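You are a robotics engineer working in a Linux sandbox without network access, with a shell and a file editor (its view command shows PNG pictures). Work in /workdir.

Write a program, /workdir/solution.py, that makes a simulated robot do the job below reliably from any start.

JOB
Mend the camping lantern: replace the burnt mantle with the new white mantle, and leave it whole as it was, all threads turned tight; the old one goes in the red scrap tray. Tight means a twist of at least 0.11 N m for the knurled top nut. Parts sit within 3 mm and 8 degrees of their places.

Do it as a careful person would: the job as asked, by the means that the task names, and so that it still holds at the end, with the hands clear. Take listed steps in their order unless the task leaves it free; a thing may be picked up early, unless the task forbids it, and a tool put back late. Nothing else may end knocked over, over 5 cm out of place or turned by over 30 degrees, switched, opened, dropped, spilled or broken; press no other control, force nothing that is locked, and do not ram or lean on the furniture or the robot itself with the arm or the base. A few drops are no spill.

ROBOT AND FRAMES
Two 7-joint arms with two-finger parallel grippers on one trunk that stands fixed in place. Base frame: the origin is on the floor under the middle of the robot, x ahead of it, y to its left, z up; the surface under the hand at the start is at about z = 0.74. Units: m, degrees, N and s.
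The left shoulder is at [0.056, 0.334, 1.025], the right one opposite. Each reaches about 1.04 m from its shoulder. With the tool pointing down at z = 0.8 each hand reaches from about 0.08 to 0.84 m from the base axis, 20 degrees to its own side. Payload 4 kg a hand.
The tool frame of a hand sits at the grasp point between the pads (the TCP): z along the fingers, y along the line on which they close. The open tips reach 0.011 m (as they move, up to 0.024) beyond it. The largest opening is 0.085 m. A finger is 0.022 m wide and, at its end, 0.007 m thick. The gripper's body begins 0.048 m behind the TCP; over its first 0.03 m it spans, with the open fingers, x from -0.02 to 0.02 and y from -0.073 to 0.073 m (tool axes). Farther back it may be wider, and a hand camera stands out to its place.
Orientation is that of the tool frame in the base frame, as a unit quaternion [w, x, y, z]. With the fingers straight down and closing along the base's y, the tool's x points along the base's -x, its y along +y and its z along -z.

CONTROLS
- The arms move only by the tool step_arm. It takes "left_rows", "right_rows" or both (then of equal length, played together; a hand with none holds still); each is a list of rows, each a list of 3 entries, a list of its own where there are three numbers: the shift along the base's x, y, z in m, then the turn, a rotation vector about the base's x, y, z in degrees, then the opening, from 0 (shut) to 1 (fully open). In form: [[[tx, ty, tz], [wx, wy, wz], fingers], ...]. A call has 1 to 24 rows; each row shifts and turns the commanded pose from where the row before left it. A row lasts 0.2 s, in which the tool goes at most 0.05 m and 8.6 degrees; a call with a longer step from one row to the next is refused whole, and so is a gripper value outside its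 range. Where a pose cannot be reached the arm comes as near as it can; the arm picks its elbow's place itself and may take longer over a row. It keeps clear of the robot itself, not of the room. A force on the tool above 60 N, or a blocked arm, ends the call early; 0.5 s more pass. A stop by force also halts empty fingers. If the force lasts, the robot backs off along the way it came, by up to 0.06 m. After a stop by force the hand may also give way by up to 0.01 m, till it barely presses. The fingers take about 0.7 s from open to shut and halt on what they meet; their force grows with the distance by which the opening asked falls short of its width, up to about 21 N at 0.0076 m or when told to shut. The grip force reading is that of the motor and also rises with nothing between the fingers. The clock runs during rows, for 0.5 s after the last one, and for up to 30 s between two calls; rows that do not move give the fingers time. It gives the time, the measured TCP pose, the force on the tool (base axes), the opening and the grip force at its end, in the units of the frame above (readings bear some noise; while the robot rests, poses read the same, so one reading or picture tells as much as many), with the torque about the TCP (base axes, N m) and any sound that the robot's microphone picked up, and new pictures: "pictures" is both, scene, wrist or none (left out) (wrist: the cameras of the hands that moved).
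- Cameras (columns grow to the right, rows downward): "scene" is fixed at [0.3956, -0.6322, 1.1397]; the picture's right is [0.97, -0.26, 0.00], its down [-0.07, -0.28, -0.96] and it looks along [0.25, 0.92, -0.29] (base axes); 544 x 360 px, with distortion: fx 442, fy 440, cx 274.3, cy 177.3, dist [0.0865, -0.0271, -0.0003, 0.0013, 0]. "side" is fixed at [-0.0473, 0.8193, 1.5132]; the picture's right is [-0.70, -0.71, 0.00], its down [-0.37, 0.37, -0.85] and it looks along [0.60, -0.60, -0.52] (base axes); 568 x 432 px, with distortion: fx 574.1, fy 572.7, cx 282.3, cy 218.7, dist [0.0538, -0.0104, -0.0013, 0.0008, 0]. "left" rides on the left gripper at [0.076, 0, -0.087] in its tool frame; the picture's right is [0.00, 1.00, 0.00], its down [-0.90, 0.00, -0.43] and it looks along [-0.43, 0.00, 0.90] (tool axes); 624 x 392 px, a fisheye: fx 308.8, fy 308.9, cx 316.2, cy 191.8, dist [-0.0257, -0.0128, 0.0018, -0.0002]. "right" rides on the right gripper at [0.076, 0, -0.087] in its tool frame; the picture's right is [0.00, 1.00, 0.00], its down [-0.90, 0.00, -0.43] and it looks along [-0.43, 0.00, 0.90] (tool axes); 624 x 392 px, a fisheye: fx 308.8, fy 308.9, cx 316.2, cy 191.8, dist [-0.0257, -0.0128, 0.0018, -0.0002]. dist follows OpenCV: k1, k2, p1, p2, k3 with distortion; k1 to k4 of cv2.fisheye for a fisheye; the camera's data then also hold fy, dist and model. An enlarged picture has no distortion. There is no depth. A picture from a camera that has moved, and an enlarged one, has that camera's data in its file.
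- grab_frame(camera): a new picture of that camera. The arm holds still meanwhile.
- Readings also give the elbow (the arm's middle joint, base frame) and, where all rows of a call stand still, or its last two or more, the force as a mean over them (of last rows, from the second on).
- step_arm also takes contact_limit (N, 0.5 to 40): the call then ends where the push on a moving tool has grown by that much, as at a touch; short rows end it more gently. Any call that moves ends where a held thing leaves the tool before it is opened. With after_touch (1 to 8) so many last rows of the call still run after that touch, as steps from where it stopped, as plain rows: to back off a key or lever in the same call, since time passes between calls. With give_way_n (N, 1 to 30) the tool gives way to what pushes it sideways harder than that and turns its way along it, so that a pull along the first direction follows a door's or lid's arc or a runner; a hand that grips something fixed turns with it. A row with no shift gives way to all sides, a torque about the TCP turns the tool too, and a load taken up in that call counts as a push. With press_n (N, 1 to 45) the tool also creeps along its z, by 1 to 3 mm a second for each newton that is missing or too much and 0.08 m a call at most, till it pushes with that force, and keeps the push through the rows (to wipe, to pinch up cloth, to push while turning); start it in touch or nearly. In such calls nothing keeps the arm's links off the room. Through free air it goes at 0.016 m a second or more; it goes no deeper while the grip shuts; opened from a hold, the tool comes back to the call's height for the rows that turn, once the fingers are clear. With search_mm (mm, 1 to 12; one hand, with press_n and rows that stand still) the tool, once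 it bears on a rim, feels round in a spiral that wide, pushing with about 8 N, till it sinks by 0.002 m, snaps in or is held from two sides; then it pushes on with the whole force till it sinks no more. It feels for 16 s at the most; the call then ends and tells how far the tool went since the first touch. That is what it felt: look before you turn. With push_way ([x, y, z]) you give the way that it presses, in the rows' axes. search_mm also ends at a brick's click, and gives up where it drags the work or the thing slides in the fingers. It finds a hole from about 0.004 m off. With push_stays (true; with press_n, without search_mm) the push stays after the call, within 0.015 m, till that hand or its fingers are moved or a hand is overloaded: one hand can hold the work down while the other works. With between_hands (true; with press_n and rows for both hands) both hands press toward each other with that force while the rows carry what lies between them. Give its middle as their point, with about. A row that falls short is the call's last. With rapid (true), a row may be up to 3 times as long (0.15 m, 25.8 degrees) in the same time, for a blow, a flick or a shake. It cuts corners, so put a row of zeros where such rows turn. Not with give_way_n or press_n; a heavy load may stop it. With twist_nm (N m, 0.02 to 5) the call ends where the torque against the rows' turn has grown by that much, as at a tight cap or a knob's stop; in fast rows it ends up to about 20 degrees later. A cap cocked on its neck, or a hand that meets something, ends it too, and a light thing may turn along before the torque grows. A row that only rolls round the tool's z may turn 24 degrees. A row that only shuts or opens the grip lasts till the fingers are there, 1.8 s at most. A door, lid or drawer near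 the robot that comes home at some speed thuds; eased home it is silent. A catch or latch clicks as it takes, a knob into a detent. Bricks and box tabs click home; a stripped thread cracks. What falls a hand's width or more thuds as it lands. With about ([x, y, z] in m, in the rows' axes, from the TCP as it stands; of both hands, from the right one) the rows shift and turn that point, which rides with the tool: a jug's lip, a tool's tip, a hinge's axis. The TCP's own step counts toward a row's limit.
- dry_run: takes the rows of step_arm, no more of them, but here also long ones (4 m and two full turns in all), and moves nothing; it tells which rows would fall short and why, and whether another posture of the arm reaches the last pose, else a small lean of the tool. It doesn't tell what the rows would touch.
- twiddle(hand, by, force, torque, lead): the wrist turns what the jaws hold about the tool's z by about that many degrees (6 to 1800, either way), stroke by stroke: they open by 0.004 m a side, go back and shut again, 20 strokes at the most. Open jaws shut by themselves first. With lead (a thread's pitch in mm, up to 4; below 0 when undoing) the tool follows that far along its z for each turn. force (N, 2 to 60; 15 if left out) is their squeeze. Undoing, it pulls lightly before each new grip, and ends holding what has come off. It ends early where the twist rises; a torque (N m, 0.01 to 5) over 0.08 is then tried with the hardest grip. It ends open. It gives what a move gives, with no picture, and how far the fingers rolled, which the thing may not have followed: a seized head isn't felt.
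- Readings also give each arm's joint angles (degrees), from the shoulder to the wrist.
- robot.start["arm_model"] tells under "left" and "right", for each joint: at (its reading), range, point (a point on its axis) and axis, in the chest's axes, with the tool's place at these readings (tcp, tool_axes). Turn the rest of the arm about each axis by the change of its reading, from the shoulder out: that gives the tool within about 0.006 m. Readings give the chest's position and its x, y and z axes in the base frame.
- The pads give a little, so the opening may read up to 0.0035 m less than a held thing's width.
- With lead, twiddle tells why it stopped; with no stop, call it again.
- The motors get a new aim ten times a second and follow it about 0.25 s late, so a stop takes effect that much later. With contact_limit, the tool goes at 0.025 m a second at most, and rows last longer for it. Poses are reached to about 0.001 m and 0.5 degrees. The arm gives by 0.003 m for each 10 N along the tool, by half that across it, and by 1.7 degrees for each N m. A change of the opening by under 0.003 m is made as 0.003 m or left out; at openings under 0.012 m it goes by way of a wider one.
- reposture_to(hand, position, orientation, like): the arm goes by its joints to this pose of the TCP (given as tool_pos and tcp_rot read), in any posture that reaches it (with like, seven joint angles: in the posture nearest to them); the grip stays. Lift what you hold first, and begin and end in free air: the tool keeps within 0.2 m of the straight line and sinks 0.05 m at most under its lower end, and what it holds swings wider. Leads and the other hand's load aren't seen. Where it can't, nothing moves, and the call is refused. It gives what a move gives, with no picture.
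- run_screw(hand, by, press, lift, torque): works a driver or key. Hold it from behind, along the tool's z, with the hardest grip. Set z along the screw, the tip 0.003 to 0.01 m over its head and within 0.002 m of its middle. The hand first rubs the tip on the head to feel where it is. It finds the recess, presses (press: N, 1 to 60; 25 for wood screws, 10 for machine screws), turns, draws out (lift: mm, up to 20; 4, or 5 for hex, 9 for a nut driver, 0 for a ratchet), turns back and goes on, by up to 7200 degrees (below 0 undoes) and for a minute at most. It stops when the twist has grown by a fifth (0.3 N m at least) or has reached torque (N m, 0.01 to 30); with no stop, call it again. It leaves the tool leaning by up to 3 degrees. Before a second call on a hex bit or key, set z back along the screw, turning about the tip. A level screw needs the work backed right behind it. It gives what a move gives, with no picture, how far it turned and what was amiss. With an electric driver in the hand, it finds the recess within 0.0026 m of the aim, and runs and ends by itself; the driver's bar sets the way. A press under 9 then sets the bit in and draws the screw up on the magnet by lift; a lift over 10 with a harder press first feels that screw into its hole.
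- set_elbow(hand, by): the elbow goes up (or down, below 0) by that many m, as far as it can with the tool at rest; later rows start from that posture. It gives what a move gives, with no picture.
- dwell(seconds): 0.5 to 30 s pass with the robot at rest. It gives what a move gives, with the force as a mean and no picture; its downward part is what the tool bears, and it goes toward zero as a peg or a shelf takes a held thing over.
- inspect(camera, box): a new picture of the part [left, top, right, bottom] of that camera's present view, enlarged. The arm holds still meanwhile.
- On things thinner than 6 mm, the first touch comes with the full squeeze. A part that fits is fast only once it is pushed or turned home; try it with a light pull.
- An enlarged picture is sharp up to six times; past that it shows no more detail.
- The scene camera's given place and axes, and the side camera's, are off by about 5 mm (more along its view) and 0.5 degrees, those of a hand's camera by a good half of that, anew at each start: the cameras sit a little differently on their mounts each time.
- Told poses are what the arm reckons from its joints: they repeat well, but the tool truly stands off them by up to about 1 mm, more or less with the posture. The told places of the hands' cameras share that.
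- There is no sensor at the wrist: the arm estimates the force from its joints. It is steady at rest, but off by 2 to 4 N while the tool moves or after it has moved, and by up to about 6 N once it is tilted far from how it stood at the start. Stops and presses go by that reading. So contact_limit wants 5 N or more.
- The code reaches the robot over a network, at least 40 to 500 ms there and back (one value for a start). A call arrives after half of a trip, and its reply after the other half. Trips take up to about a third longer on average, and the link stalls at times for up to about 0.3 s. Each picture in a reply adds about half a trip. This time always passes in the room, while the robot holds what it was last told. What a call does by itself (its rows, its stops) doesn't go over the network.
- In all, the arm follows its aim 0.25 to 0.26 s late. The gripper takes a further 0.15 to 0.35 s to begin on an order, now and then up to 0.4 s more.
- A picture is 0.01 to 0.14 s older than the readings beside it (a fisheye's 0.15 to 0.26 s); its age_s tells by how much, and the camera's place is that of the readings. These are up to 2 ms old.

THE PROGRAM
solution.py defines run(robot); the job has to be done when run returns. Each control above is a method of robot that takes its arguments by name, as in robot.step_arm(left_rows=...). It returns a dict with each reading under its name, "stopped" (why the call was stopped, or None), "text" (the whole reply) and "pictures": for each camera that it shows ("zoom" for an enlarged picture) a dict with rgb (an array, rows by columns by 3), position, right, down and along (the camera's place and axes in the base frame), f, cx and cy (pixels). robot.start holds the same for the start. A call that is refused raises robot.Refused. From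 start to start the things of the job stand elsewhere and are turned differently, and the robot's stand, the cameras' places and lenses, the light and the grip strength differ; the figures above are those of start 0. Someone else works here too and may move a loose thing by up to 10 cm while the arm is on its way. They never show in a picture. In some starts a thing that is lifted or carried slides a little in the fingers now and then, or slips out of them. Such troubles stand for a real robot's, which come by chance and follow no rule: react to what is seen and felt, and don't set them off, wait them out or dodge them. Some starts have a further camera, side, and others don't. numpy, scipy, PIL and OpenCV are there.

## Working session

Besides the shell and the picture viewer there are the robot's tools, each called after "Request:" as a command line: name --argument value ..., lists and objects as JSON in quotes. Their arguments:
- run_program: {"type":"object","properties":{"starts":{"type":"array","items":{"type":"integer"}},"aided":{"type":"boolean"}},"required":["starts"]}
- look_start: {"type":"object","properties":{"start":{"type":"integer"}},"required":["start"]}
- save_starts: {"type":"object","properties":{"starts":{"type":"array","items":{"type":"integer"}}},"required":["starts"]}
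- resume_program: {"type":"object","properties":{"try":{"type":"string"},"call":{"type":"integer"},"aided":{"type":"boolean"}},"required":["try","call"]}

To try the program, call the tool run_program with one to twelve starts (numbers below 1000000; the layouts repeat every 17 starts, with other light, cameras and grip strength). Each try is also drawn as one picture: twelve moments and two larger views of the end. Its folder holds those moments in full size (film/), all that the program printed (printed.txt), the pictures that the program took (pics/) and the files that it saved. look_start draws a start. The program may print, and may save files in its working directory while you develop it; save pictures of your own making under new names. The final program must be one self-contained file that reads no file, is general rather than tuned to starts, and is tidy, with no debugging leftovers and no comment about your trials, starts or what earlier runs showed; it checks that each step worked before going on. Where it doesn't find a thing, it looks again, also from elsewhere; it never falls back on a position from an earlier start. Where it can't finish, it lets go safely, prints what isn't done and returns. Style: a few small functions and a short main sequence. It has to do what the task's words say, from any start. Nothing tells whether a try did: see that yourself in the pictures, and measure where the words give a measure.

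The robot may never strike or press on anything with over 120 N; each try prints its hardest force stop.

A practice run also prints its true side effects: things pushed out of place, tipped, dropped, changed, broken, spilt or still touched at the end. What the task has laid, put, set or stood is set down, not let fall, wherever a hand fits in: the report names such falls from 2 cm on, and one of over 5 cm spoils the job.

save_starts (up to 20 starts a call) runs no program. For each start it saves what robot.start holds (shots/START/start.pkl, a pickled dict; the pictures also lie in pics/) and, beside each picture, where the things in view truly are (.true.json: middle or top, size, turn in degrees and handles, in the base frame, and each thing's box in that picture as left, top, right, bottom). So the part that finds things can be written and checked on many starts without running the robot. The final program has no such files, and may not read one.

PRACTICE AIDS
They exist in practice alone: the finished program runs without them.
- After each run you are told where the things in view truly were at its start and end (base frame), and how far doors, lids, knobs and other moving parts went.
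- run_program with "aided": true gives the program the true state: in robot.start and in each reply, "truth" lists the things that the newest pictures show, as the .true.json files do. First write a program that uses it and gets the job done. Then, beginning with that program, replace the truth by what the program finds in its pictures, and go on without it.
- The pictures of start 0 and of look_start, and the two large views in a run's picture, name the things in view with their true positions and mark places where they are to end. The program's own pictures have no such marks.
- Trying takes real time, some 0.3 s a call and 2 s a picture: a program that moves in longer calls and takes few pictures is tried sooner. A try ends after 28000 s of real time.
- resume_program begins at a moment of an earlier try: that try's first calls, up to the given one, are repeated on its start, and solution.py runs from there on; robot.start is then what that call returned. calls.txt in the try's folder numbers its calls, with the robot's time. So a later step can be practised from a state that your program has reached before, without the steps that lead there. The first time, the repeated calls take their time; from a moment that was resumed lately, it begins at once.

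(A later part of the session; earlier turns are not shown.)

Request:
run_program --starts '[68,69,70,71,72,73,74,75,76,77,78,79]' --aided true

```text
start 68: the program ran to its end; ended at 917 s after 392 calls; force stops 0; side effects: none; picture: runs/021_start68/film.png
truly, at the start (base frame, m): lantern base middle [0.604, 0.16, 0.818], turned -125.0 degrees; white mantle middle [0.527, -0.077, 0.758], turned 105.0 degrees; lantern globe middle [0.604, 0.16, 0.828], turned -125.0 degrees; heat shield middle [0.604, 0.16, 0.86], turned -125.0 degrees; lantern hood middle [0.604, 0.16, 0.876], turned -125.0 degrees; knurled top nut middle [0.604, 0.16, 0.897], turned -125.0 degrees; burnt mantle middle [0.604, 0.16, 0.824], turned -125.0 degrees; red scrap tray top [0.69, -0.07, 0.744], turned -90.0 degrees; red scrap tray middle [0.69, -0.07, 0.752], turned -90.0 degrees
truly, at the end (base frame, m): lantern base middle [0.605, 0.16, 0.818], turned -125.0 degrees; white mantle middle [0.606, 0.16, 0.824], turned 105.0 degrees; lantern globe middle [0.606, 0.16, 0.828], turned -124.0 degrees; heat shield middle [0.606, 0.16, 0.86], turned -125.0 degrees; lantern hood middle [0.606, 0.16, 0.876], turned -128.0 degrees; knurled top nut middle [0.605, 0.16, 0.897], turned 16.0 degrees; burnt mantle middle [0.693, -0.071, 0.762], turned -125.0 degrees; red scrap tray top [0.69, -0.07, 0.744], turned -90.0 degrees
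492 Trying again: the globe is not where it was.
535 Trying again: the globe slid in the fingers.
909 The lantern is mended.

start 69: the program ran to its end; ended at 927 s after 352 calls; force stops 0; side effects: none; picture: runs/021_start69/film.png
truly, at the start (base frame, m): lantern base middle [0.672, 0.126, 0.818], turned -72.0 degrees; white mantle middle [0.46, 0.133, 0.758], turned 68.0 degrees; lantern globe middle [0.672, 0.126, 0.828], turned -72.0 degrees; lantern hood middle [0.672, 0.126, 0.876], turned -72.0 degrees; knurled top nut middle [0.672, 0.126, 0.897], turned -72.0 degrees; burnt mantle middle [0.673, 0.126, 0.824], turned -72.0 degrees; red scrap tray top [0.664, -0.098, 0.744], turned -80.0 degrees; red scrap tray middle [0.664, -0.098, 0.752], turned -80.0 degrees
truly, at the end (base frame, m): lantern base middle [0.673, 0.127, 0.818], turned -72.0 degrees; white mantle middle [0.673, 0.126, 0.824], turned 68.0 degrees; lantern globe middle [0.673, 0.127, 0.828], turned -73.0 degrees; lantern hood middle [0.673, 0.127, 0.876], turned -72.0 degrees; knurled top nut middle [0.673, 0.127, 0.897], turned 108.0 degrees; burnt mantle middle [0.666, -0.098, 0.762], turned -72.0 degrees; red scrap tray top [0.664, -0.098, 0.744], turned -80.0 degrees
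394 Trying again: the heat shield slipped out of the fingers.
918 The lantern is mended.

start 70: the program ran to its end; ended at 1398 s after 482 calls; force stops 0; side effects: none; picture: runs/021_start70/film.png
truly, at the start (base frame, m): lantern base middle [0.615, 0.065, 0.818], turned -103.0 degrees; white mantle middle [0.729, 0.08, 0.758], turned 66.0 degrees; lantern globe middle [0.615, 0.065, 0.828], turned -103.0 degrees; heat shield middle [0.615, 0.065, 0.86], turned -103.0 degrees; lantern hood middle [0.615, 0.065, 0.876], turned -103.0 degrees; knurled top nut middle [0.615, 0.065, 0.897], turned -103.0 degrees; burnt mantle middle [0.615, 0.065, 0.824], turned -103.0 degrees; red scrap tray top [0.775, -0.061, 0.744], turned -106.0 degrees
truly, at the end (base frame, m): lantern base middle [0.615, 0.065, 0.818], turned -103.0 degrees; white mantle middle [0.614, 0.065, 0.824], turned 66.0 degrees; lantern globe middle [0.616, 0.065, 0.828], turned -104.0 degrees; heat shield middle [0.615, 0.065, 0.86], turned -105.0 degrees; lantern hood middle [0.614, 0.066, 0.876], turned -104.0 degrees; knurled top nut middle [0.615, 0.065, 0.897], turned -149.0 degrees; burnt mantle middle [0.779, -0.06, 0.762], turned -103.0 degrees; red scrap tray top [0.775, -0.061, 0.744], turned -106.0 degrees
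720 Trying again: the top nut slipped out of the fingers.
844 Trying again: the top nut slipped out of the fingers.
1074 Trying again: the top nut slipped out of the fingers.
1387 The lantern is mended.

start 71: the program ran to its end; ended at 956 s after 374 calls; force stops 0; side effects: none; picture: runs/021_start71/film.png
truly, at the start (base frame, m): lantern base middle [0.599, 0.161, 0.818], turned -161.0 degrees; white mantle middle [0.71, 0.03, 0.758], turned -35.0 degrees; lantern globe middle [0.599, 0.161, 0.828], turned -161.0 degrees; heat shield middle [0.599, 0.161, 0.86], turned -161.0 degrees; lantern hood middle [0.599, 0.161, 0.876], turned -161.0 degrees; knurled top nut middle [0.599, 0.161, 0.897], turned -161.0 degrees; burnt mantle middle [0.599, 0.161, 0.824], turned -161.0 degrees; red scrap tray top [0.69, -0.12, 0.744], turned -90.0 degrees; red scrap tray middle [0.69, -0.12, 0.752], turned -90.0 degrees
truly, at the end (base frame, m): lantern base middle [0.6, 0.162, 0.818], turned -161.0 degrees; white mantle middle [0.6, 0.162, 0.824], turned -36.0 degrees; lantern globe middle [0.6, 0.162, 0.828], turned -161.0 degrees; heat shield middle [0.6, 0.162, 0.86], turned -161.0 degrees; lantern hood middle [0.6, 0.162, 0.876], turned -161.0 degrees; knurled top nut middle [0.6, 0.162, 0.897], turned 23.0 degrees; burnt mantle middle [0.692, -0.121, 0.762], turned -161.0 degrees; red scrap tray top [0.69, -0.12, 0.744], turned -90.0 degrees
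947 The lantern is mended.

start 72: the program ran to its end; ended at 910 s after 332 calls; force stops 0; side effects: none; picture: runs/021_start72/film.png
truly, at the start (base frame, m): lantern base middle [0.567, 0.043, 0.818], turned -24.0 degrees; white mantle middle [0.705, -0.045, 0.758], turned -26.0 degrees; lantern globe middle [0.567, 0.043, 0.828], turned -24.0 degrees; heat shield middle [0.567, 0.043, 0.86], turned -24.0 degrees; lantern hood middle [0.567, 0.043, 0.876], turned -24.0 degrees; knurled top nut middle [0.567, 0.043, 0.897], turned -24.0 degrees; burnt mantle middle [0.567, 0.043, 0.824], turned -24.0 degrees; red scrap tray top [0.739, 0.076, 0.744], turned 72.0 degrees
truly, at the end (base frame, m): lantern base middle [0.568, 0.042, 0.818], turned -25.0 degrees; white mantle middle [0.568, 0.042, 0.824], turned -25.0 degrees; lantern globe middle [0.569, 0.042, 0.828], turned -25.0 degrees; heat shield middle [0.568, 0.042, 0.86], turned -24.0 degrees; lantern hood middle [0.568, 0.042, 0.876], turned -24.0 degrees; knurled top nut middle [0.568, 0.042, 0.897], turned 71.0 degrees; burnt mantle middle [0.742, 0.076, 0.762], turned -23.0 degrees; red scrap tray top [0.739, 0.076, 0.744], turned 71.0 degrees
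898 The lantern is mended.

start 73: the program ran to its end; ended at 934 s after 367 calls; force stops 0; side effects: none; picture: runs/021_start73/film.png
truly, at the start (base frame, m): lantern base middle [0.567, 0.235, 0.818], turned -174.0 degrees; white mantle middle [0.694, 0.196, 0.758], turned -49.0 degrees; lantern globe middle [0.567, 0.235, 0.828], turned -174.0 degrees; heat shield middle [0.567, 0.235, 0.86], turned -174.0 degrees; lantern hood middle [0.567, 0.235, 0.876], turned -174.0 degrees; knurled top nut middle [0.567, 0.235, 0.897], turned -174.0 degrees; burnt mantle middle [0.567, 0.235, 0.824], turned -174.0 degrees; red scrap tray top [0.65, -0.02, 0.744], turned -8.0 degrees; red scrap tray middle [0.65, -0.02, 0.752], turned -8.0 degrees
truly, at the end (base frame, m): lantern base middle [0.567, 0.235, 0.818], turned -174.0 degrees; white mantle middle [0.567, 0.235, 0.824], turned -52.0 degrees; lantern globe middle [0.568, 0.236, 0.828], turned -175.0 degrees; heat shield middle [0.567, 0.236, 0.86], turned -176.0 degrees; lantern hood middle [0.568, 0.235, 0.876], turned -176.0 degrees; knurled top nut middle [0.567, 0.235, 0.897], turned -91.0 degrees; burnt mantle middle [0.653, -0.022, 0.762], turned -175.0 degrees; red scrap tray top [0.65, -0.02, 0.744], turned -8.0 degrees
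591 Trying again: the hood is not where it was.
923 The lantern is mended.

start 74: the program ran to its end; ended at 962 s after 348 calls; force stops 0; side effects: none; picture: runs/021_start74/film.png
truly, at the start (base frame, m): lantern base middle [0.565, 0.18, 0.818], turned -163.0 degrees; white mantle middle [0.602, 0.078, 0.758], turned 37.0 degrees; lantern globe middle [0.565, 0.18, 0.828], turned -163.0 degrees; heat shield middle [0.565, 0.18, 0.86], turned -163.0 degrees; lantern hood middle [0.565, 0.18, 0.876], turned -163.0 degrees; knurled top nut middle [0.565, 0.18, 0.897], turned -163.0 degrees; burnt mantle middle [0.565, 0.18, 0.824], turned -163.0 degrees; red scrap tray top [0.646, -0.035, 0.744], turned -30.0 degrees
truly, at the end (base frame, m): lantern base middle [0.565, 0.181, 0.818], turned -162.0 degrees; white mantle middle [0.566, 0.18, 0.824], turned 37.0 degrees; lantern globe middle [0.565, 0.18, 0.828], turned -163.0 degrees; heat shield middle [0.564, 0.18, 0.86], turned -163.0 degrees; lantern hood middle [0.566, 0.181, 0.876], turned -164.0 degrees; knurled top nut middle [0.565, 0.181, 0.897], turned 0.0 degrees; burnt mantle middle [0.649, -0.035, 0.762], turned -163.0 degrees; red scrap tray top [0.646, -0.035, 0.744], turned -30.0 degrees
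951 The lantern is mended.

start 75: the program ran to its end; ended at 1022 s after 333 calls; force stops 0; side effects: none; picture: runs/021_start75/film.png
truly, at the start (base frame, m): lantern base middle [0.703, 0.148, 0.818], turned -49.0 degrees; white mantle middle [0.452, 0.009, 0.758], turned -120.0 degrees; lantern globe middle [0.703, 0.148, 0.828], turned -49.0 degrees; heat shield middle [0.703, 0.148, 0.86], turned -49.0 degrees; lantern hood middle [0.703, 0.148, 0.876], turned -49.0 degrees; knurled top nut middle [0.703, 0.148, 0.897], turned -49.0 degrees; burnt mantle middle [0.703, 0.148, 0.824], turned -49.0 degrees; red scrap tray top [0.69, -0.12, 0.744], turned -90.0 degrees; red scrap tray middle [0.69, -0.12, 0.752], turned -90.0 degrees
truly, at the end (base frame, m): lantern base middle [0.703, 0.148, 0.818], turned -48.0 degrees; white mantle middle [0.703, 0.148, 0.824], turned -119.0 degrees; lantern globe middle [0.703, 0.148, 0.828], turned -48.0 degrees; heat shield middle [0.703, 0.148, 0.86], turned -47.0 degrees; lantern hood middle [0.703, 0.148, 0.876], turned -47.0 degrees; knurled top nut middle [0.703, 0.148, 0.897], turned 144.0 degrees; burnt mantle middle [0.691, -0.12, 0.762], turned -52.0 degrees; red scrap tray top [0.69, -0.12, 0.744], turned -90.0 degrees
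1010 The lantern is mended.

start 76: the program ran to its end; ended at 994 s after 410 calls; force stops 0; side effects: none; picture: runs/021_start76/film.png
truly, at the start (base frame, m): lantern base middle [0.605, -0.112, 0.818], turned -82.0 degrees; white mantle middle [0.565, -0.218, 0.758], turned -66.0 degrees; lantern globe middle [0.605, -0.112, 0.828], turned -82.0 degrees; heat shield middle [0.605, -0.112, 0.86], turned -82.0 degrees; lantern hood middle [0.605, -0.112, 0.876], turned -82.0 degrees; knurled top nut middle [0.605, -0.112, 0.897], turned -82.0 degrees; burnt mantle middle [0.605, -0.112, 0.824], turned -82.0 degrees; red scrap tray top [0.74, -0.22, 0.744], turned -90.0 degrees; red scrap tray middle [0.74, -0.22, 0.752], turned -90.0 degrees
truly, at the end (base frame, m): lantern base middle [0.605, -0.112, 0.818], turned -82.0 degrees; white mantle middle [0.605, -0.113, 0.824], turned -67.0 degrees; lantern globe middle [0.605, -0.112, 0.828], turned -81.0 degrees; heat shield middle [0.606, -0.112, 0.86], turned -52.0 degrees; lantern hood middle [0.605, -0.113, 0.876], turned -82.0 degrees; knurled top nut middle [0.605, -0.112, 0.897], turned -60.0 degrees; burnt mantle middle [0.742, -0.225, 0.762], turned -83.0 degrees; red scrap tray top [0.74, -0.22, 0.744], turned -90.0 degrees
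566 Trying again: the heat shield slid in the fingers.
571 Trying again: the heat shield slipped out of the fingers.
621 Trying again: the heat shield slid in the fingers.
657 Trying again: the heat shield slipped out of the fingers.
984 The lantern is mended.

start 77: the program ran to its end; ended at 994 s after 351 calls; force stops 0; side effects: none; picture: runs/021_start77/film.png
truly, at the start (base frame, m): lantern base middle [0.528, 0.104, 0.818], turned -77.0 degrees; white mantle middle [0.719, 0.187, 0.758], turned -91.0 degrees; lantern globe middle [0.528, 0.104, 0.828], turned -77.0 degrees; heat shield middle [0.528, 0.104, 0.86], turned -77.0 degrees; lantern hood middle [0.528, 0.104, 0.876], turned -77.0 degrees; knurled top nut middle [0.528, 0.104, 0.897], turned -77.0 degrees; burnt mantle middle [0.528, 0.104, 0.824], turned -77.0 degrees; red scrap tray top [0.675, -0.079, 0.744], turned -144.0 degrees; red scrap tray middle [0.675, -0.079, 0.752], turned -144.0 degrees; lantern leaflet middle [0.891, 0.246, 0.873], turned -99.0 degrees
truly, at the end (base frame, m): lantern base middle [0.528, 0.104, 0.818], turned -77.0 degrees; white mantle middle [0.528, 0.104, 0.824], turned -99.0 degrees; lantern globe middle [0.529, 0.104, 0.828], turned -77.0 degrees; heat shield middle [0.528, 0.103, 0.86], turned -70.0 degrees; lantern hood middle [0.527, 0.103, 0.876], turned -78.0 degrees; knurled top nut middle [0.528, 0.104, 0.897], turned -7.0 degrees; burnt mantle middle [0.68, -0.078, 0.762], turned -66.0 degrees; red scrap tray top [0.675, -0.079, 0.744], turned -144.0 degrees
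982 The lantern is mended.

start 78: the program ran to its end; ended at 897 s after 358 calls; force stops 0; side effects: none; picture: runs/021_start78/film.png
truly, at the start (base frame, m): lantern base middle [0.675, 0.174, 0.818], turned -106.0 degrees; white mantle middle [0.504, -0.063, 0.758], turned -25.0 degrees; lantern globe middle [0.675, 0.174, 0.828], turned -106.0 degrees; heat shield middle [0.675, 0.174, 0.86], turned -106.0 degrees; lantern hood middle [0.675, 0.174, 0.876], turned -106.0 degrees; knurled top nut middle [0.675, 0.174, 0.897], turned -106.0 degrees; burnt mantle middle [0.675, 0.174, 0.824], turned -106.0 degrees; red scrap tray top [0.645, 0.004, 0.744], turned 3.0 degrees; red scrap tray middle [0.645, 0.004, 0.752], turned 3.0 degrees
truly, at the end (base frame, m): lantern base middle [0.675, 0.174, 0.818], turned -106.0 degrees; white mantle middle [0.676, 0.174, 0.824], turned -24.0 degrees; lantern globe middle [0.676, 0.174, 0.828], turned -106.0 degrees; heat shield middle [0.676, 0.174, 0.86], turned -98.0 degrees; lantern hood middle [0.676, 0.174, 0.876], turned -97.0 degrees; knurled top nut middle [0.675, 0.174, 0.897], turned -41.0 degrees; burnt mantle middle [0.648, 0.005, 0.762], turned -98.0 degrees; red scrap tray top [0.645, 0.004, 0.744], turned 3.0 degrees
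889 The lantern is mended.

start 79: the program ran to its end; ended at 876 s after 334 calls; force stops 0; side effects: none; picture: runs/021_start79/film.png
truly, at the start (base frame, m): lantern base middle [0.649, 0.128, 0.818], turned -55.0 degrees; white mantle middle [0.448, -0.008, 0.758], turned -131.0 degrees; lantern globe middle [0.649, 0.128, 0.828], turned -55.0 degrees; heat shield middle [0.649, 0.128, 0.86], turned -55.0 degrees; lantern hood middle [0.649, 0.128, 0.876], turned -55.0 degrees; knurled top nut middle [0.649, 0.128, 0.897], turned -55.0 degrees; burnt mantle middle [0.649, 0.128, 0.824], turned -55.0 degrees; red scrap tray top [0.69, -0.12, 0.744], turned -90.0 degrees; red scrap tray middle [0.69, -0.12, 0.752], turned -90.0 degrees
truly, at the end (base frame, m): lantern base middle [0.649, 0.127, 0.818], turned -55.0 degrees; white mantle middle [0.649, 0.128, 0.824], turned -134.0 degrees; lantern globe middle [0.65, 0.127, 0.828], turned -54.0 degrees; heat shield middle [0.649, 0.127, 0.86], turned -55.0 degrees; lantern hood middle [0.649, 0.127, 0.876], turned -53.0 degrees; knurled top nut middle [0.649, 0.127, 0.897], turned -15.0 degrees; burnt mantle middle [0.693, -0.122, 0.762], turned -54.0 degrees; red scrap tray top [0.69, -0.12, 0.744], turned -90.0 degrees
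868 The lantern is mended.
```

```bash
cd /workdir; F='leave_tank\|find_lantern\|search\|find_again\|span 110\|let_go\|mount \|spot lantern'; awk '$2>=545 && $2<=725' runs/021_start76/log.txt | grep -v "$F" | cut -c1-150; echo; awk '$2>=825 && $2<=985' runs/020_start59/log.txt | grep -v "$F" | grep -v "span 20\|span 10" | cut -c1-150;  echo; awk '$2>=520 && $2<=545' runs/021_start68/log.txt | grep -v "$F" | cut -c1-150; echo;  awk '$2>=715 && $2<=1160' runs/021_start70/log.txt | grep "PRINT\|held thing\|roll_\|shift_\|span 14" | cut -c1-150
```

```text
 217  548.3   spot globe span 10 sc 0.81 [ 606.  -113.4  800. ] d [ 0.4 -0.6] err [-0.  -0.4] T(606 -113 800.0 t0 y-82) 
 217  548.3 take heat shield
 217  548.3   turn yaw -15
 221  554.6   spot heat shield span 20 sc 0.72 [499.5 119.7 740. ] d [ 0.  -0.3] err [-0.5 -0.3] T(500 120 740.0 t0 y-82) 
 224  557.8   spot heat shield span 4 sc 0.77 [499.4 120.  740. ] d [-0.1  0.4] err [-0.6  0. ] T(500 120 740.0 t0 y-82) 
 226  559.8   note_hold [ 0.3  0.2 16.8] w 16.5
 229  566.1   spot heat shield span 4 sc 0.49 [ 602.9 -112.3  908.9] d [-1.5 -0.3] err [-2.1 -0.3] T(605 -112 906.0 t0 y-83) 
 229  566.1 PRINT Trying again: the heat shield slid in the fingers.
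 231  570.9   stop right [ 539.9 -279.6  855.2] [-0.4, -1.7, -1.2] stopped in row 6 (right hand): the held thing left ['heard: thud']
 231  570.9 PRINT Trying again: the heat shield slipped out of the fingers.
 241  587.4   spot heat shield span 7 sc 0.23 None   T(510 -272 740.0 t0 y-68) 
 246  594.0   spot heat shield span 14 sc 0.46 [ 510.9 -273.   740. ] d [1. 0.] err [ 0.9 -1. ] T(510 -272 740.0 t0 y-68) [0. 0. 1.]
 246  594.0 take heat shield
 246  594.0   turn yaw -30
 250  599.7   spot heat shield span 20 sc 0.72 [ 510.2 -271.7  740. ] d [-0.7  1.3] err [0.2 0.3] T(510 -272 740.0 t0 y-68) 
 253  602.8   spot heat shield span 4 sc 0.79 [ 509.8 -271.8  740. ] d [-0.4 -0.1] err [-0.2  0.2] T(510 -272 740.0 t0 y-68) 
 255  604.9   note_hold [ 0.3  0.2 16.8] w 17.7
 258  610.6   spot heat shield span 4 sc 0.73 [ 605.3 -112.3  909. ] d [-0.  -0.2] err [-0.7  0.7] T(606 -113 909.0 t1 y-67) 
 258  610.6   check_hold [ 0.2 -0.  16.8] w 17.7
 262  617.7   stop right [ 604.4 -112.1  887.8] [0.3, -1.2, -2.1] stopped in row 8 (right hand): the force on the to 
 265  620.8   spot heat shield span 4 sc 0.56 [ 607.4 -112.9  908.6] d [ 1.2 -0.6] err [ 1.4 -0.9] T(606 -112 904.0 t7 y-65) 
 265  620.8 PRINT Trying again: the heat shield slid in the fingers.
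 268  630.9   stop right [ 400.6 -219.8  774.3] [-0.6, -0.8, -0.6] stopped in row 18 (right hand): the force on the t 
 271  634.0   spot heat shield span 10 sc 0.76 [ 400.8 -220.   740. ] d [ 0.3 -0.3] err [-0.2 -0. ] T(401 -220 740.0 t0 y-61) 
 277  642.9 take heat shield
 277  642.9   turn yaw -15
 281  649.0   spot heat shield span 20 sc 0.75 [ 401.  -219.6  740. ] d [0.2 0.4] err [0.  0.4] T(401 -220 740.0 t0 y-61) 
 284  652.2   spot heat shield span 4 sc 0.78 [ 400.8 -219.9  740. ] d [-0.2 -0.3] err [-0.2  0.1] T(401 -220 740.0 t0 y-61) 
 287  655.1   note_hold [ 0.3  0.2 16.8] w 18.0
 288  657.3   stop right [ 400.8 -220.6  907.1] [1.8, -0.2, -2.1] stopped in row 8 (right hand): the held thing left 
 288  657.3 PRINT Trying again: the heat shield slipped out of the fingers.
 298  671.1   spot heat shield span 7 sc 0.27 None   T(395 -211 740.0 t0 y-53) 
 303  678.1   spot heat shield span 14 sc 0.44 [ 395.  -211.6  740. ] d [0.2 0.8] err [ 0.  -0.6] T(395 -211 740.0 t0 y-53) [0. 0. 1.]
 303  678.1 take heat shield
 303  678.1   turn yaw -15
 307  684.0   spot heat shield span 20 sc 0.78 [ 395.1 -210.4  740. ] d [0.1 1.2] err [0.1 0.6] T(395 -211 740.0 t0 y-53) 
 310  687.1   spot heat shield span 4 sc 0.80 [ 395.1 -210.6  740. ] d [-0.  -0.2] err [0.1 0.4] T(395 -211 740.0 t0 y-53) 
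 312  689.2   note_hold [ 0.4  0.1 16.7] w 17.7
 315  695.3   spot heat shield span 4 sc 0.75 [ 604.7 -111.8  908.6] d [0.2 0. ] err [-0.3  0.2] T(605 -112 909.0 t0 y-53) 
 315  695.3   check_hold [ 0.2  0.1 16.7] w 17.7
 319  703.1   stop right [ 605.7 -111.6  884.7] [-0.5, -0.6, 0.0] stopped in row 9 (right hand): the force on the to 
 322  706.5   spot heat shield span 10 sc 0.69 [ 605.8 -111.5  850. ] d [0.3 0.2] err [-0.2  0.5] T(606 -112 850.0 t0 y-52) 
 322  706.5 take hood
 322  706.5   turn yaw -15
 326  712.1   spot hood span 20 sc 0.88 [ 420.4 -100.1  740. ] d [ 0.4 -0.2] err [-0.6 -0.1] T(421 -100 740.0 t0 y-82) 
 329  715.4   spot hood span 4 sc 0.90 [420.2 -99.6 740. ] d [-0.2  0.5] err [-0.8  0.4] T(421 -100 740.0 t0 y-82) 
 331  717.5   note_hold [ 0.3  0.1 20.6] w 29.6
 334  723.1   spot hood span 4 sc 0.85 [ 604.  -111.1  909.1] d [-0.  0.] err [-1.   0.9] T(605 -112 909.0 t0 y-82) 
 334  723.1   check_hold [ 0.4  0.1 20.6] w 29.6

 323  834.4   spot heat shield span 4 sc 0.77 [ 421.7 -291.4  740. ] d [-0.2 -0.1] err [-0.3  0.6] T(422 -292 740.0 t0 y-106) 
 325  837.0   note_hold [ 0.3 -0.1 17. ] w 16.9
 328  844.4   spot heat shield span 4 sc 0.37 [ 603.7 -110.2  908.7] d [-1.6  1.1] err [-1.3  1.8] T(605 -112 902.0 t0 y-97) 
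 328  844.4 PRINT Trying again: the heat shield slid in the fingers.
 331  854.5   stop right [ 560.6 -299.4  781.3] [-1.6, 2.1, 2.3] stopped in row 13 (right hand): the force on the t 
 340  869.5 take heat shield
 340  869.5   turn yaw -30
 347  880.8   spot heat shield span 4 sc 0.79 [ 560.8 -299.1  740. ] d [ 0.4 -0.4] err [-0.2 -0.1] T(561 -299 740.0 t0 y-97) 
 350  884.9   note_hold [ 0.1 -0.1 16.2] w 16.4
 353  891.7   spot heat shield span 4 sc 0.61 [ 603.3 -110.9  908.9] d [-1.5  1.1] err [-1.7  1.1] T(605 -112 906.0 t0 y-97) 
 353  891.7 PRINT Trying again: the heat shield slid in the fingers.
 356  902.3   stop right [ 460.2 -220.6  776.7] [-0.9, 0.6, 0.8] stopped in row 15 (right hand): the force on the t 
 365  917.8 take heat shield
 365  917.8   turn yaw -15
 372  929.8   spot heat shield span 4 sc 0.82 [ 460.  -220.3  740. ] d [-0.1  0.3] err [0.  0.7] T(460 -221 740.0 t0 y-97) 
 374  932.4   note_hold [ 0.5 -0.2 16.7] w 17.7
 377  939.1   spot heat shield span 4 sc 0.74 [ 604.4 -112.   908.7] d [0.2 0. ] err [0.4 1. ] T(604 -113 909.0 t0 y-97) 
 377  939.1   check_hold [ 0.4 -0.1 16.7] w 17.7
 381  949.5   stop right [ 606.2 -111.8  884.5] [-1.9, 1.8, 1.8] stopped in row 3 (right hand): the force on the to 
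 384  953.4 take hood
 384  953.4   turn yaw -15
 391  964.6   spot hood span 4 sc 0.89 [420.3 -99.2 740. ] d [-0.6  0.1] err [-0.7  0.8] T(421 -100 740.0 t0 y-82) 
 393  967.5   note_hold [ 0.2 -0.1 20.5] w 29.6
 396  974.3   spot hood span 4 sc 0.42 [ 603.9 -111.5  909.4] d [-1.7  0.5] err [-2.1  0.5] T(606 -112 903.0 t0 y-83) 
 396  974.3 PRINT Trying again: the hood slid in the fingers.
 398  980.7   stop right [ 459.9 -219.2  806.9] [-1.3, 0.1, -0.6] stopped in row 9 (right hand): the held thing left 
 398  980.7 PRINT Trying again: the hood slipped out of the fingers.

 239  523.7   spot globe span 20 sc 0.73 [436.  369.4 740. ] d [ 0.4 -0.4] err [-0.   0.4] T(436 369 740.0 t0 y-130) 
 242  527.2   spot globe span 4 sc 0.71 [435.9 369.5 740. ] d [-0.1  0.2] err [-0.1  0.5] T(436 369 740.0 t0 y-130) 
 244  529.1   note_hold [ 0.6 -0.  38. ] w 55.4
 247  535.3   spot globe span 4 sc 0.55 [604.5 157.9 909. ] d [-0.5 -0.8] err [-0.5 -0.1] T(605 158 909.0 t0 y-125) 
 247  535.3 PRINT Trying again: the globe slid in the fingers.
 250  544.8   stop left [520.4   0.9 796.2] [0.6, 0.9, 2.5] stopped in row 18 (left hand): the force on the to 

 279  720.1   stop right [545.1 103.9 939.3] [2.3, 0.2, -3.1] stopped in row 4 (right hand): the held thing left ['heard: thud']
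 279  720.1 PRINT Trying again: the top nut slipped out of the fingers.
 293  751.1   spot top nut span 14 sc 0.55 [546.1  87.9 740. ] d [3. 2.] err [-2.9  5.9] T(549 82 737.0 t90 y-18) [-0.9  0.4  0. ]
 293  751.1 shift_stray top nut
 313  815.1   spot top nut span 14 sc 0.77 [443.  27. 740.] d [1. 2.] err [1. 1.] T(442 26 737.0 t90 y85) [-1.   0.1  0. ]
 313  815.1 roll_stray top nut
 322  844.4   stop right [442.3  14.7 828.6] [3.1, -0.9, -2.4] stopped in row 19 (right hand): the held thing lef 
 322  844.4 PRINT Trying again: the top nut slipped out of the fingers.
 337  882.7   spot top nut span 14 sc 0.83 [441.   32.2 740. ] d [ 2. -1.] err [ 2.  -0.8] T(439 33 740.0 t180 y61) [ 0.9 -0.4  0. ]
 337  882.7 shift_stray top nut
 354  931.6   spot top nut span 14 sc 0.78 [439.4  21.3 740. ] d [0.3 0.8] err [-0.6 -0.7] T(440 22 740.0 t180 y-13) [-0. -0. -1.]
 354  931.6 roll_stray top nut
 373  991.7   spot top nut span 14 sc 0.82 [438.4  28.3 740. ] d [4. 0.] err [-0.6  0.3] T(439 28 737.0 t90 y179) [0. 1. 0.]
 373  991.7 shift_stray top nut
 390 1047.1   spot top nut span 14 sc 0.85 [439.  18. 740.] d [ 4. -4.] err [-1. -1.] T(440 19 737.0 t90 y0) [-0. -1.  0.]
 390 1047.1 roll_stray top nut
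 398 1073.9   stop right [439.8   6.  829.3] [2.8, 1.4, -3.7] stopped in row 15 (right hand): the held thing lef 
 398 1073.9 PRINT Trying again: the top nut slipped out of the fingers.
 413 1111.5   spot top nut span 14 sc 0.79 [420.4 -37.  740. ] d [ 1.  -0.2] err [1.4 0. ] T(419 -37 740.0 t0 y139) [0. 0. 1.]
```

```bash
cd /workdir && cat mk.sh && wc -l src/*.py && cat src/a_head.py src/b_see.py
```

```text
#!/bin/sh
cd /workdir
cat src/a_head.py src/b_see.py src/c_arm.py src/d_job.py > core.py
if [ "$1" = final ]; then cp core.py solution.py; else cat core.py src/z_dev.py > solution.py; fi
python -c "import ast;ast.parse(open('solution.py').read())"
   76 src/a_head.py
  298 src/b_see.py
  187 src/c_arm.py
  434 src/d_job.py
   25 src/e_drop.py
   10 src/e_flip.py
   16 src/e_setup.py
   19 src/e_slip.py
   23 src/e_topple.py
   80 src/z_dev.py
 1168 total
"""Mend the camping lantern.

One hand takes the lantern apart, swaps the mantle and builds it up again; the
other holds the tank down while the top nut is turned. All the parts are round,
so the working hand's camera finds them by their rims.
"""
from contextlib import suppress
from itertools import pairwise, product

import cv2
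import numpy as np
from scipy.optimize import least_squares
from scipy.spatial.transform import Rotation as Rot

MM = 0.001
UP = np.array([0.0, 0.0, 1.0])
TABLE = 0.74
ROD_TOP = TABLE + 155 * MM
NUT_DOWN = TABLE + 149 * MM  # the nut's foot when it is screwed home
LOOKOUT = TABLE + 0.31  # above all that stands on the table
PINCH = 18 * MM * UP  # where the pads' ends pinch, in the tool frame
FULL_GAP = 85 * MM
ROLL_MIDDLE = np.radians(130)  # the middle of the yaws that the job needs of a hand
MOST_SLIDE = 14 * MM  # how far a part can slide in the fingers and still be held
TOUCH_FORCE = 6
TIGHT = 0.14  # N m
TRIES = 10


class Failure(Exception):
    """The job cannot go on."""


class Mishap(Failure):
    """A step did not work and may be tried again; missing has to be found first."""

    def __init__(self, text, missing=None):
        super().__init__(text)
        self.missing = missing


def unit(vectors):
    return vectors / np.linalg.norm(vectors, axis=-1, keepdims=True)


def apart(a, b):
    """The distance between points, seen from above."""
    return np.linalg.norm((a - b)[..., :2], axis=-1)


def bearing(vector):
    return np.arctan2(vector[1], vector[0])


def heading(angle):
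    return np.stack([np.cos(angle), np.sin(angle), np.zeros_like(angle)], axis=-1)


def wrap(angle):
    return (angle + np.pi) % (2 * np.pi) - np.pi


def at_height(point, z):
    return np.array([point[0], point[1], z])


def tip_reach(gap):
    """How far the fingertips reach beyond the TCP at an opening."""
    return np.interp(gap, [0.03, 0.056, FULL_GAP], [0.025, 0.021, 0.013])


def pointing_down(yaw=0, lean=0, roll=0):
    """The hand with its fingers down, then leant so that they point along yaw (degrees)."""
    return Rot.from_euler("ZYZ", [yaw, 180 - lean, roll], degrees=True)


# Seeing

class View:
    """An enlarged picture from a hand's camera, with the place it was taken from."""

    def __init__(self, picture, tool_pos, tool_rot, gap, mount, hidden=()):
        self.image = cv2.GaussianBlur(picture["rgb"].astype(np.float32), (0, 0), 1.0)
        self.focal, self.centre = picture["f"], np.array([picture["cx"], picture["cy"]])
        self.tool_pos, self.tool_axes, self.gap = tool_pos, tool_rot.as_matrix(), gap
        self.hidden = hidden
        self.place(mount)

    def place(self, mount):
        """mount is the camera's position and rotation vector in the tool frame."""
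        self.eye = self.tool_pos + self.tool_axes @ mount[:3]
        self.axes = self.tool_axes @ Rot.from_rotvec(mount[3:]).as_matrix()

    def local(self, points):
        return (points - self.eye) @ self.axes

    def project(self, points):
        local = self.local(points)
        return self.focal * local[..., :2] / np.maximum(local[..., 2:], MM) + self.centre

    def sample(self, pixels):
        return cv2.remap(self.image, pixels.astype(np.float32), None, cv2.INTER_LINEAR,
                         borderMode=cv2.BORDER_REPLICATE)

    def sees(self, points):
        """Which points lie in the picture, and neither behind a finger nor in line with a hidden thing."""
        pixels = self.project(points)
        seen = ((pixels > 2) & (pixels < np.array(self.image.shape[1::-1]) - 3)).all(axis=-1)
        for thing in self.hidden:
            passing = np.cross(unit(points - self.eye), thing.foot + thing.height / 2 * UP - self.eye)
            seen &= np.linalg.norm(passing, axis=-1) > np.hypot(thing.radius, thing.height / 2) + 4 * MM
        eye, points = (self.eye - self.tool_pos) @ self.tool_axes, (points - self.tool_pos) @ self.tool_axes
        for face in (12 * MM, 0, -12 * MM):
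            share = (face - eye[0]) / np.minimum(points[..., :1] - eye[0], -1e-6)
            _, y, z = np.moveaxis(eye + share * (points - eye), -1, 0)
            seen &= (share[..., 0] > 1) | (z > tip_reach(self.gap)) | (abs(y) < self.gap / 2 - 0.5 * MM)
        return seen

    def from_above(self, middle, reach, step):
        """The picture redrawn on the level plane through middle, and where it is seen."""
        ticks = np.arange(-round(reach / step), round(reach / step) + 1) * step
        points = middle + np.stack(np.meshgrid(ticks, ticks, [0], indexing="ij"), axis=-1)[:, :, 0]
        return points, self.sample(self.project(points)), self.sees(points)

    def edge_runs(self, middle, cells, step):
        """The redrawn picture's edges as complex numbers up to 1, at twice the angle of their normals."""
        _, image, seen = self.from_above(middle, cells * step, step)
        slope = np.gradient(image, axis=0) + 1j * np.gradient(image, axis=1)
        run = (slope ** 2).sum(axis=-1)
        return run * seen / (abs(run) + 4 * max(1, step / (0.6 * MM)) ** 2), seen

    def colour(self, points):
        """The colour at some points, over the picture's brightness."""
        colour = np.median(self.sample(self.project(points)), axis=(0, 1))
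        return colour / np.percentile(self.image[::8, ::8].max(axis=-1), 65)


def scan(view, part, guess, span):
    """The foot within span of guess at which edges run best along the rims, and how well."""
    step = max(0.3 * MM, np.linalg.norm(guess - view.eye) / view.focal)
    toward, cells, score = heading(bearing(view.eye - guess)), round(span / step), 0
    for radius, height, arc in part.rims:
        margin = round(radius / step) + 4
        run, seen = view.edge_runs(guess + height * UP, cells + margin, step)
        ticks = np.arange(-margin, margin + 1)
        spoke = ticks[:, None] + 1j * ticks
        ring = np.exp(-0.5 * (abs(spoke) - radius / step) ** 2)
        ring *= abs(np.angle(spoke / complex(*toward[:2]))) <= arc
        wanted = ring * np.exp(2j * np.angle(spoke)) / ring.sum()
        match = cv2.filter2D(run.real, -1, wanted.real) + cv2.filter2D(run.imag, -1, wanted.imag)
        shown = cv2.filter2D(seen.astype(float), -1, abs(wanted))
        score = score + (match / np.maximum(shown, 0.5))[margin:-margin, margin:-margin]
    best = np.unravel_index(score.argmax(), score.shape)
    return guess + np.append(np.subtract(best, cells) * step, 0), score.max() / len(part.rims)


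def silhouettes(view, part, middles, axis):
    """The outlines of a part lying at each of middles, thrown onto their level: ends, sides, ends, sides."""
    along = np.linspace(0, part.profile[-1, 1], 9)
    radii, arc = np.interp(along, *part.profile.T[::-1]), np.exp(1j * np.linspace(0, np.pi, 9))
    along = np.array([along[[0] * 9], along, along[[-1] * 9], along[::-1]]) - part.height / 2
    around = np.array([radii[0] * arc, -radii, -radii[-1] * arc, radii[::-1]])
    rays = view.eye - middles
    side = unit(np.cross(axis, rays))
    out = np.cross(side, axis) * np.sign(rays @ axis)[:, None]
    points = (middles[:, None, None] + along[..., None] * axis + around.real[..., None] * side[:, None, None]
              + around.imag[..., None] * out[:, None, None]) - view.eye
    return view.eye + points * (-rays[0, 2] / points[..., 2:])


def scan_lying(view, part, guess, span):
    """Like scan for a part on its side; also gives the way from its foot to its top."""
    step, level = MM, guess + part.radius * UP
    margin = round(2 * part.height / step)
    cells = round(span / step) + margin
    run, _ = view.edge_runs(level, cells, step)
    busy = cv2.blur(abs(run), (margin // 2, margin // 2))[margin:-margin, margin:-margin] > 0.08
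    middles = level + np.pad(np.argwhere(busy) + margin - cells, ((0, 0), (0, 1))) * step
    best = guess, 0, UP
    for axis in heading(np.radians(np.arange(0, 360, 7.5))) if busy.any() else ():
        corners = (silhouettes(view, part, middles, axis) - level) @ [1, 1j, 0] / step + cells * (1 + 1j)
        halfway, way = (corners[..., 1:] + corners[..., :-1]) / 2, np.diff(corners)
        found = run[np.rint(halfway.real).astype(int), np.rint(halfway.imag).astype(int)]
        match = -(found * np.conj(way) / (way + 1e-9)).real.mean(axis=-1)
        score = (2 * match.mean(axis=-1) + match.min(axis=-1)) / 3
        if score.max() > best[1]:
            best = at_height(middles[score.argmax()], guess[2]), score.max(), axis
    return best


def outline(view, part, foot):
    """Points on the rims as the camera sees them, and the way the rims run there."""
    angles = bearing(view.eye - foot) + part.rims[:, 2:] * np.linspace(-1, 1, 90)
    points = foot + part.rims[:, :1, None] * heading(angles) + part.rims[:, 1:2, None] * UP
    return points.reshape(-1, 3), heading(angles + np.pi / 2).reshape(-1, 3)


def edges(view, points, along, reach):
    """For each point the nearby edge in the picture: its pixel, its normal and a weight."""
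    pixels = view.project(points)
    along = unit(view.project(points + 0.1 * MM * along) - pixels)
    across = along[:, ::-1] * [1, -1]
    scale = view.focal / np.linalg.norm(points.mean(axis=0) - view.eye)
    cells = max(3, round(reach * scale))
    steps = np.arange(-cells - 2, cells + 3)
    lines = pixels[:, None] + steps[:, None] * across[:, None]
    profile = np.mean([view.sample(lines + k * along[:, None]) for k in (-2, 0, 2)], axis=0)
    slope = np.linalg.norm(profile[:, 2:] - profile[:, :-2], axis=-1)
    peaks = (slope[:, 1:-1] >= slope[:, 2:]) & (slope[:, 1:-1] >= slope[:, :-2])
    best = (peaks * np.sqrt(slope[:, 1:-1]) * np.exp(-0.5 * (steps[2:-2] / cells) ** 2)).argmax(axis=1)
    rows = np.arange(len(best))
    before, top, after = (slope[rows, best + k] for k in range(3))
    offset = steps[best + 2] + np.clip((before - after) / np.minimum(before - 2 * top + after, -1e-6), -1, 1) / 2
    weight = view.sees(points) * peaks[rows, best] * top / (top + 3) / scale
    return pixels + offset[:, None] * across, across, weight


def fit(view, part, foot, axes=2):
    """Slide the foot along the first axes of the base frame till the rims lie on the edges."""
    ways = np.eye(3)[:axes] * MM
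    for reach in (1.2 * MM, 0.8 * MM, 0.6 * MM):
        points, along = outline(view, part, foot)
        pixels, across, weight = edges(view, points, along, reach)

        def misses(shift):
            return ((view.project(points + shift @ ways) - pixels) * across).sum(axis=1) * weight / reach

        foot = foot + least_squares(misses, np.zeros(axes), loss="cauchy", f_scale=0.25).x @ ways
    return foot


def wall_colour(view, part, foot):
    """The colour of the wall that faces the camera."""
    angles = bearing(view.eye - foot) + np.linspace(-0.7, 0.7, 9)
    heights = np.linspace(0.3, 0.7, 5)[:, None, None] * part.height
    return view.colour(foot + part.radius * heading(angles) + heights * UP)


def knob_bearing(views, foot):
    """The bearing of the black valve knob: the darkest place round the tank's shoulder."""
    angles = np.radians(np.arange(0, 360, 2))
    points = foot + 44 * MM * heading(angles) + 54 * MM * UP
    light = []
    for view in views:
        seen = view.sees(points) & (np.cos(angles - bearing(view.eye - foot)) > 0.3)
        light.append(np.where(seen, view.sample(view.project(points)[None])[0, :, 0], 255))
    dark = np.min(light, axis=0)
    return angles[sum(np.roll(dark, k) for k in range(-6, 7)).argmin()]


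def calibrate(views, foot, mount):
    """The camera's mount and the hood's foot that best explain several views of the hood."""
    found = [(view, LANTERN.spot(view, foot, 25 * MM)) for view in views]
    found = [(view, view.local(place)) for view, place in found if place is not None]
    if len(found) < len(views) - 1:
        raise Mishap("the hood is not seen from all sides")
    told = np.append(mount, foot[:2])
    doubt = np.array([3 * MM] * 3 + [0.004] * 3 + [1, 1])

    def misses(values):
        for view in views:
            view.place(values[:6])
        errors = [view.local(at_height(values[6:], HOOD.seat)) - local for view, local in found]
        return np.append(np.ravel(errors) / (0.3 * MM), (values - told) / doubt)

    best = least_squares(misses, told, loss="soft_l1", x_scale=MM).x
    if np.percentile(abs(misses(best)), 80) > 4:
        raise Mishap("the views of the hood disagree")
    return best[:6], at_height(best[6:], HOOD.seat)


# The things of the job

class Part:
    """A round thing that stands upright; its sizes are given in mm.

    seat is the height of its foot in the lantern; grip and width tell how high
    above its foot it is pinched and how wide it is there. A rim is (radius,
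    height, degrees seen to either side of the camera's bearing). tint tells from
    its wall's colour whether it may be this part. For when it has toppled, under
    holds its rims as it stands on its head, and profile the (radius, height) of
    its wall if it can lie on its side.
    """

    def __init__(self, name, radius, height, seat, grip, width, rims, tint=np.any, under=None, profile=()):
        self.name, self.tint, self.foot = name, tint, None
        self.radius, self.height, self.seat = radius * MM, height * MM, TABLE + seat * MM
        self.grip, self.width = grip * MM, width * MM
        self.rims, self.profile = np.array(rims) * [MM, MM, np.pi / 180], np.array(profile) * MM
        self.overturned = under and Part(name, radius, height, 0, under[0][1], 2 * radius, under)

    def spot(self, view, guess, span, least=0.45):
        """Where the view shows the foot within span of guess, or None."""
        foot, score = scan(view, self, guess, span)
        if score < least or not self.tint(wall_colour(view, self, foot)):
            return None
        return fit(view, self, foot)


class Stray:
    """A part on the table in any pose: foot is the place under its middle, axis points to its top."""

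    def __init__(self, part):
        self.part, self.name, self.radius, self.height = part, part.name, part.radius, part.height
        self.foot, self.axis, self.grip = part.foot, UP, part.grip
        self.width = max(2 * part.radius, part.height)

    def spot(self, view, guess, span):
        part, poses = self.part, []
        for shape in filter(None, (part, part.overturned)):
            foot, score = scan(view, shape, guess, span)
            if score > 0.5 and part.tint(wall_colour(view, part, foot)):
                poses.append((score, fit(view, shape, foot), UP if shape is part else -UP, shape.grip))
        if len(part.profile):
            foot, score, axis = scan_lying(view, part, guess, span)
            if score > 0.5 and part.tint(view.colour(view.from_above(foot + part.radius * UP, 4 * MM, MM)[0])):
                poses.append((0.84 * score, foot, axis, part.radius))  # an outline matches more easily than rims
        if not poses:
            return None
        _, foot, self.axis, self.grip = max(poses, key=lambda pose: pose[0])
        return foot


class Lantern:
    """The whole lantern, known by its hood even to a camera that sits some mm off its mount."""

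    name, radius, height = "lantern", 42 * MM, 25 * MM

    def spot(self, view, guess, span):
        found = [scan(view, HOOD, at_height(guess, HOOD.seat + rise * MM), span) for rise in range(-12, 13, 4)]
        foot, score = max(found, key=lambda place: place[1])
        return fit(view, HOOD, foot, axes=3) if score > 0.5 else None


class Tray:
    """The scrap tray: a crimson oblong, where the lantern is orange."""

    name, radius, height, floor, foot = "scrap tray", 75 * MM, 24 * MM, TABLE + 4 * MM, None

    def spot(self, view, guess, span):
        points, image, seen = view.from_above(guess + self.height / 2 * UP, span + 0.09, MM)
        red, green, blue = np.moveaxis(image, -1, 0)
        mask = seen & (red > 40) & (green < 0.5 * red) & (green - blue < 0.06 * red)
        for blob in cv2.findContours(mask.astype(np.uint8), cv2.RETR_EXTERNAL, cv2.CHAIN_APPROX_SIMPLE)[0]:
            (column, row), sides, _ = cv2.minAreaRect(blob)
            short, long = sorted(sides)
            if 86 < short < 112 and 115 < long < 142 and cv2.contourArea(blob) > 0.86 * short * long:
                return at_height(points[round(row), round(column)], TABLE)
        return None


MANTLE = dict(radius=12.5, height=36, seat=66, grip=30, width=23.7, rims=[(12.3, 36, 180), (6.65, 35.9, 180)],
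              profile=[(12, 0), (12, 36)])
BURNT = Part("burnt mantle", **MANTLE, tint=lambda rgb: rgb.max() < 0.45)
WHITE = Part("white mantle", **MANTLE, tint=lambda rgb: rgb.min() > max(0.45, 0.6 * rgb.max()))
GLOBE = Part("globe", 28, 56, 60, 38, 55.2, [(27.7, 55, 180), (24.7, 55, 180)], profile=[(27.8, 0), (27.8, 56)])
SHIELD = Part("heat shield", 28.5, 21, 110, 16.5, 17.2, [(28.3, 8.5, 180), (8.7, 20.8, 180)],
              under=[(28.3, 15, 180), (21.3, 21, 180)])
HOOD = Part("hood", 42, 25, 124, 20.5, 30.5, [(41.9, 2, 180), (16, 24, 180)],
            under=[(41.9, 24, 180), (15.5, 16, 180)])
NUT = Part("top nut", 11, 16, 155, 7.7, 21.6, [(9, 14.4, 180), (11.2, 10.6, 180)], lambda rgb: rgb[0] > 1.8 * rgb[2],
           under=[(10.8, 16, 180), (3, 16, 180)], profile=[(11, 0), (11, 10.6), (9, 14.4)])
BASE = Part("lantern base", 52, 66, 0, 0, 0, [(31.9, 65.6, 50), (46, 34, 70), (52.7, 6, 50)])
RING = Part("globe's ring", 52, 66, 0, 0, 0, [(31.9, 65.6, 180), (28.8, 65, 180)])
LANTERN, TRAY = Lantern(), Tray()
PARTS = [BURNT, WHITE, GLOBE, SHIELD, HOOD, NUT]


def in_lantern(part):
    return part.foot is not None and part.foot[2] > TABLE + 30 * MM and apart(part.foot, BASE.foot) < 15 * MM


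def in_tray(part):
    return apart(part.foot, TRAY.foot) < 56 * MM
```

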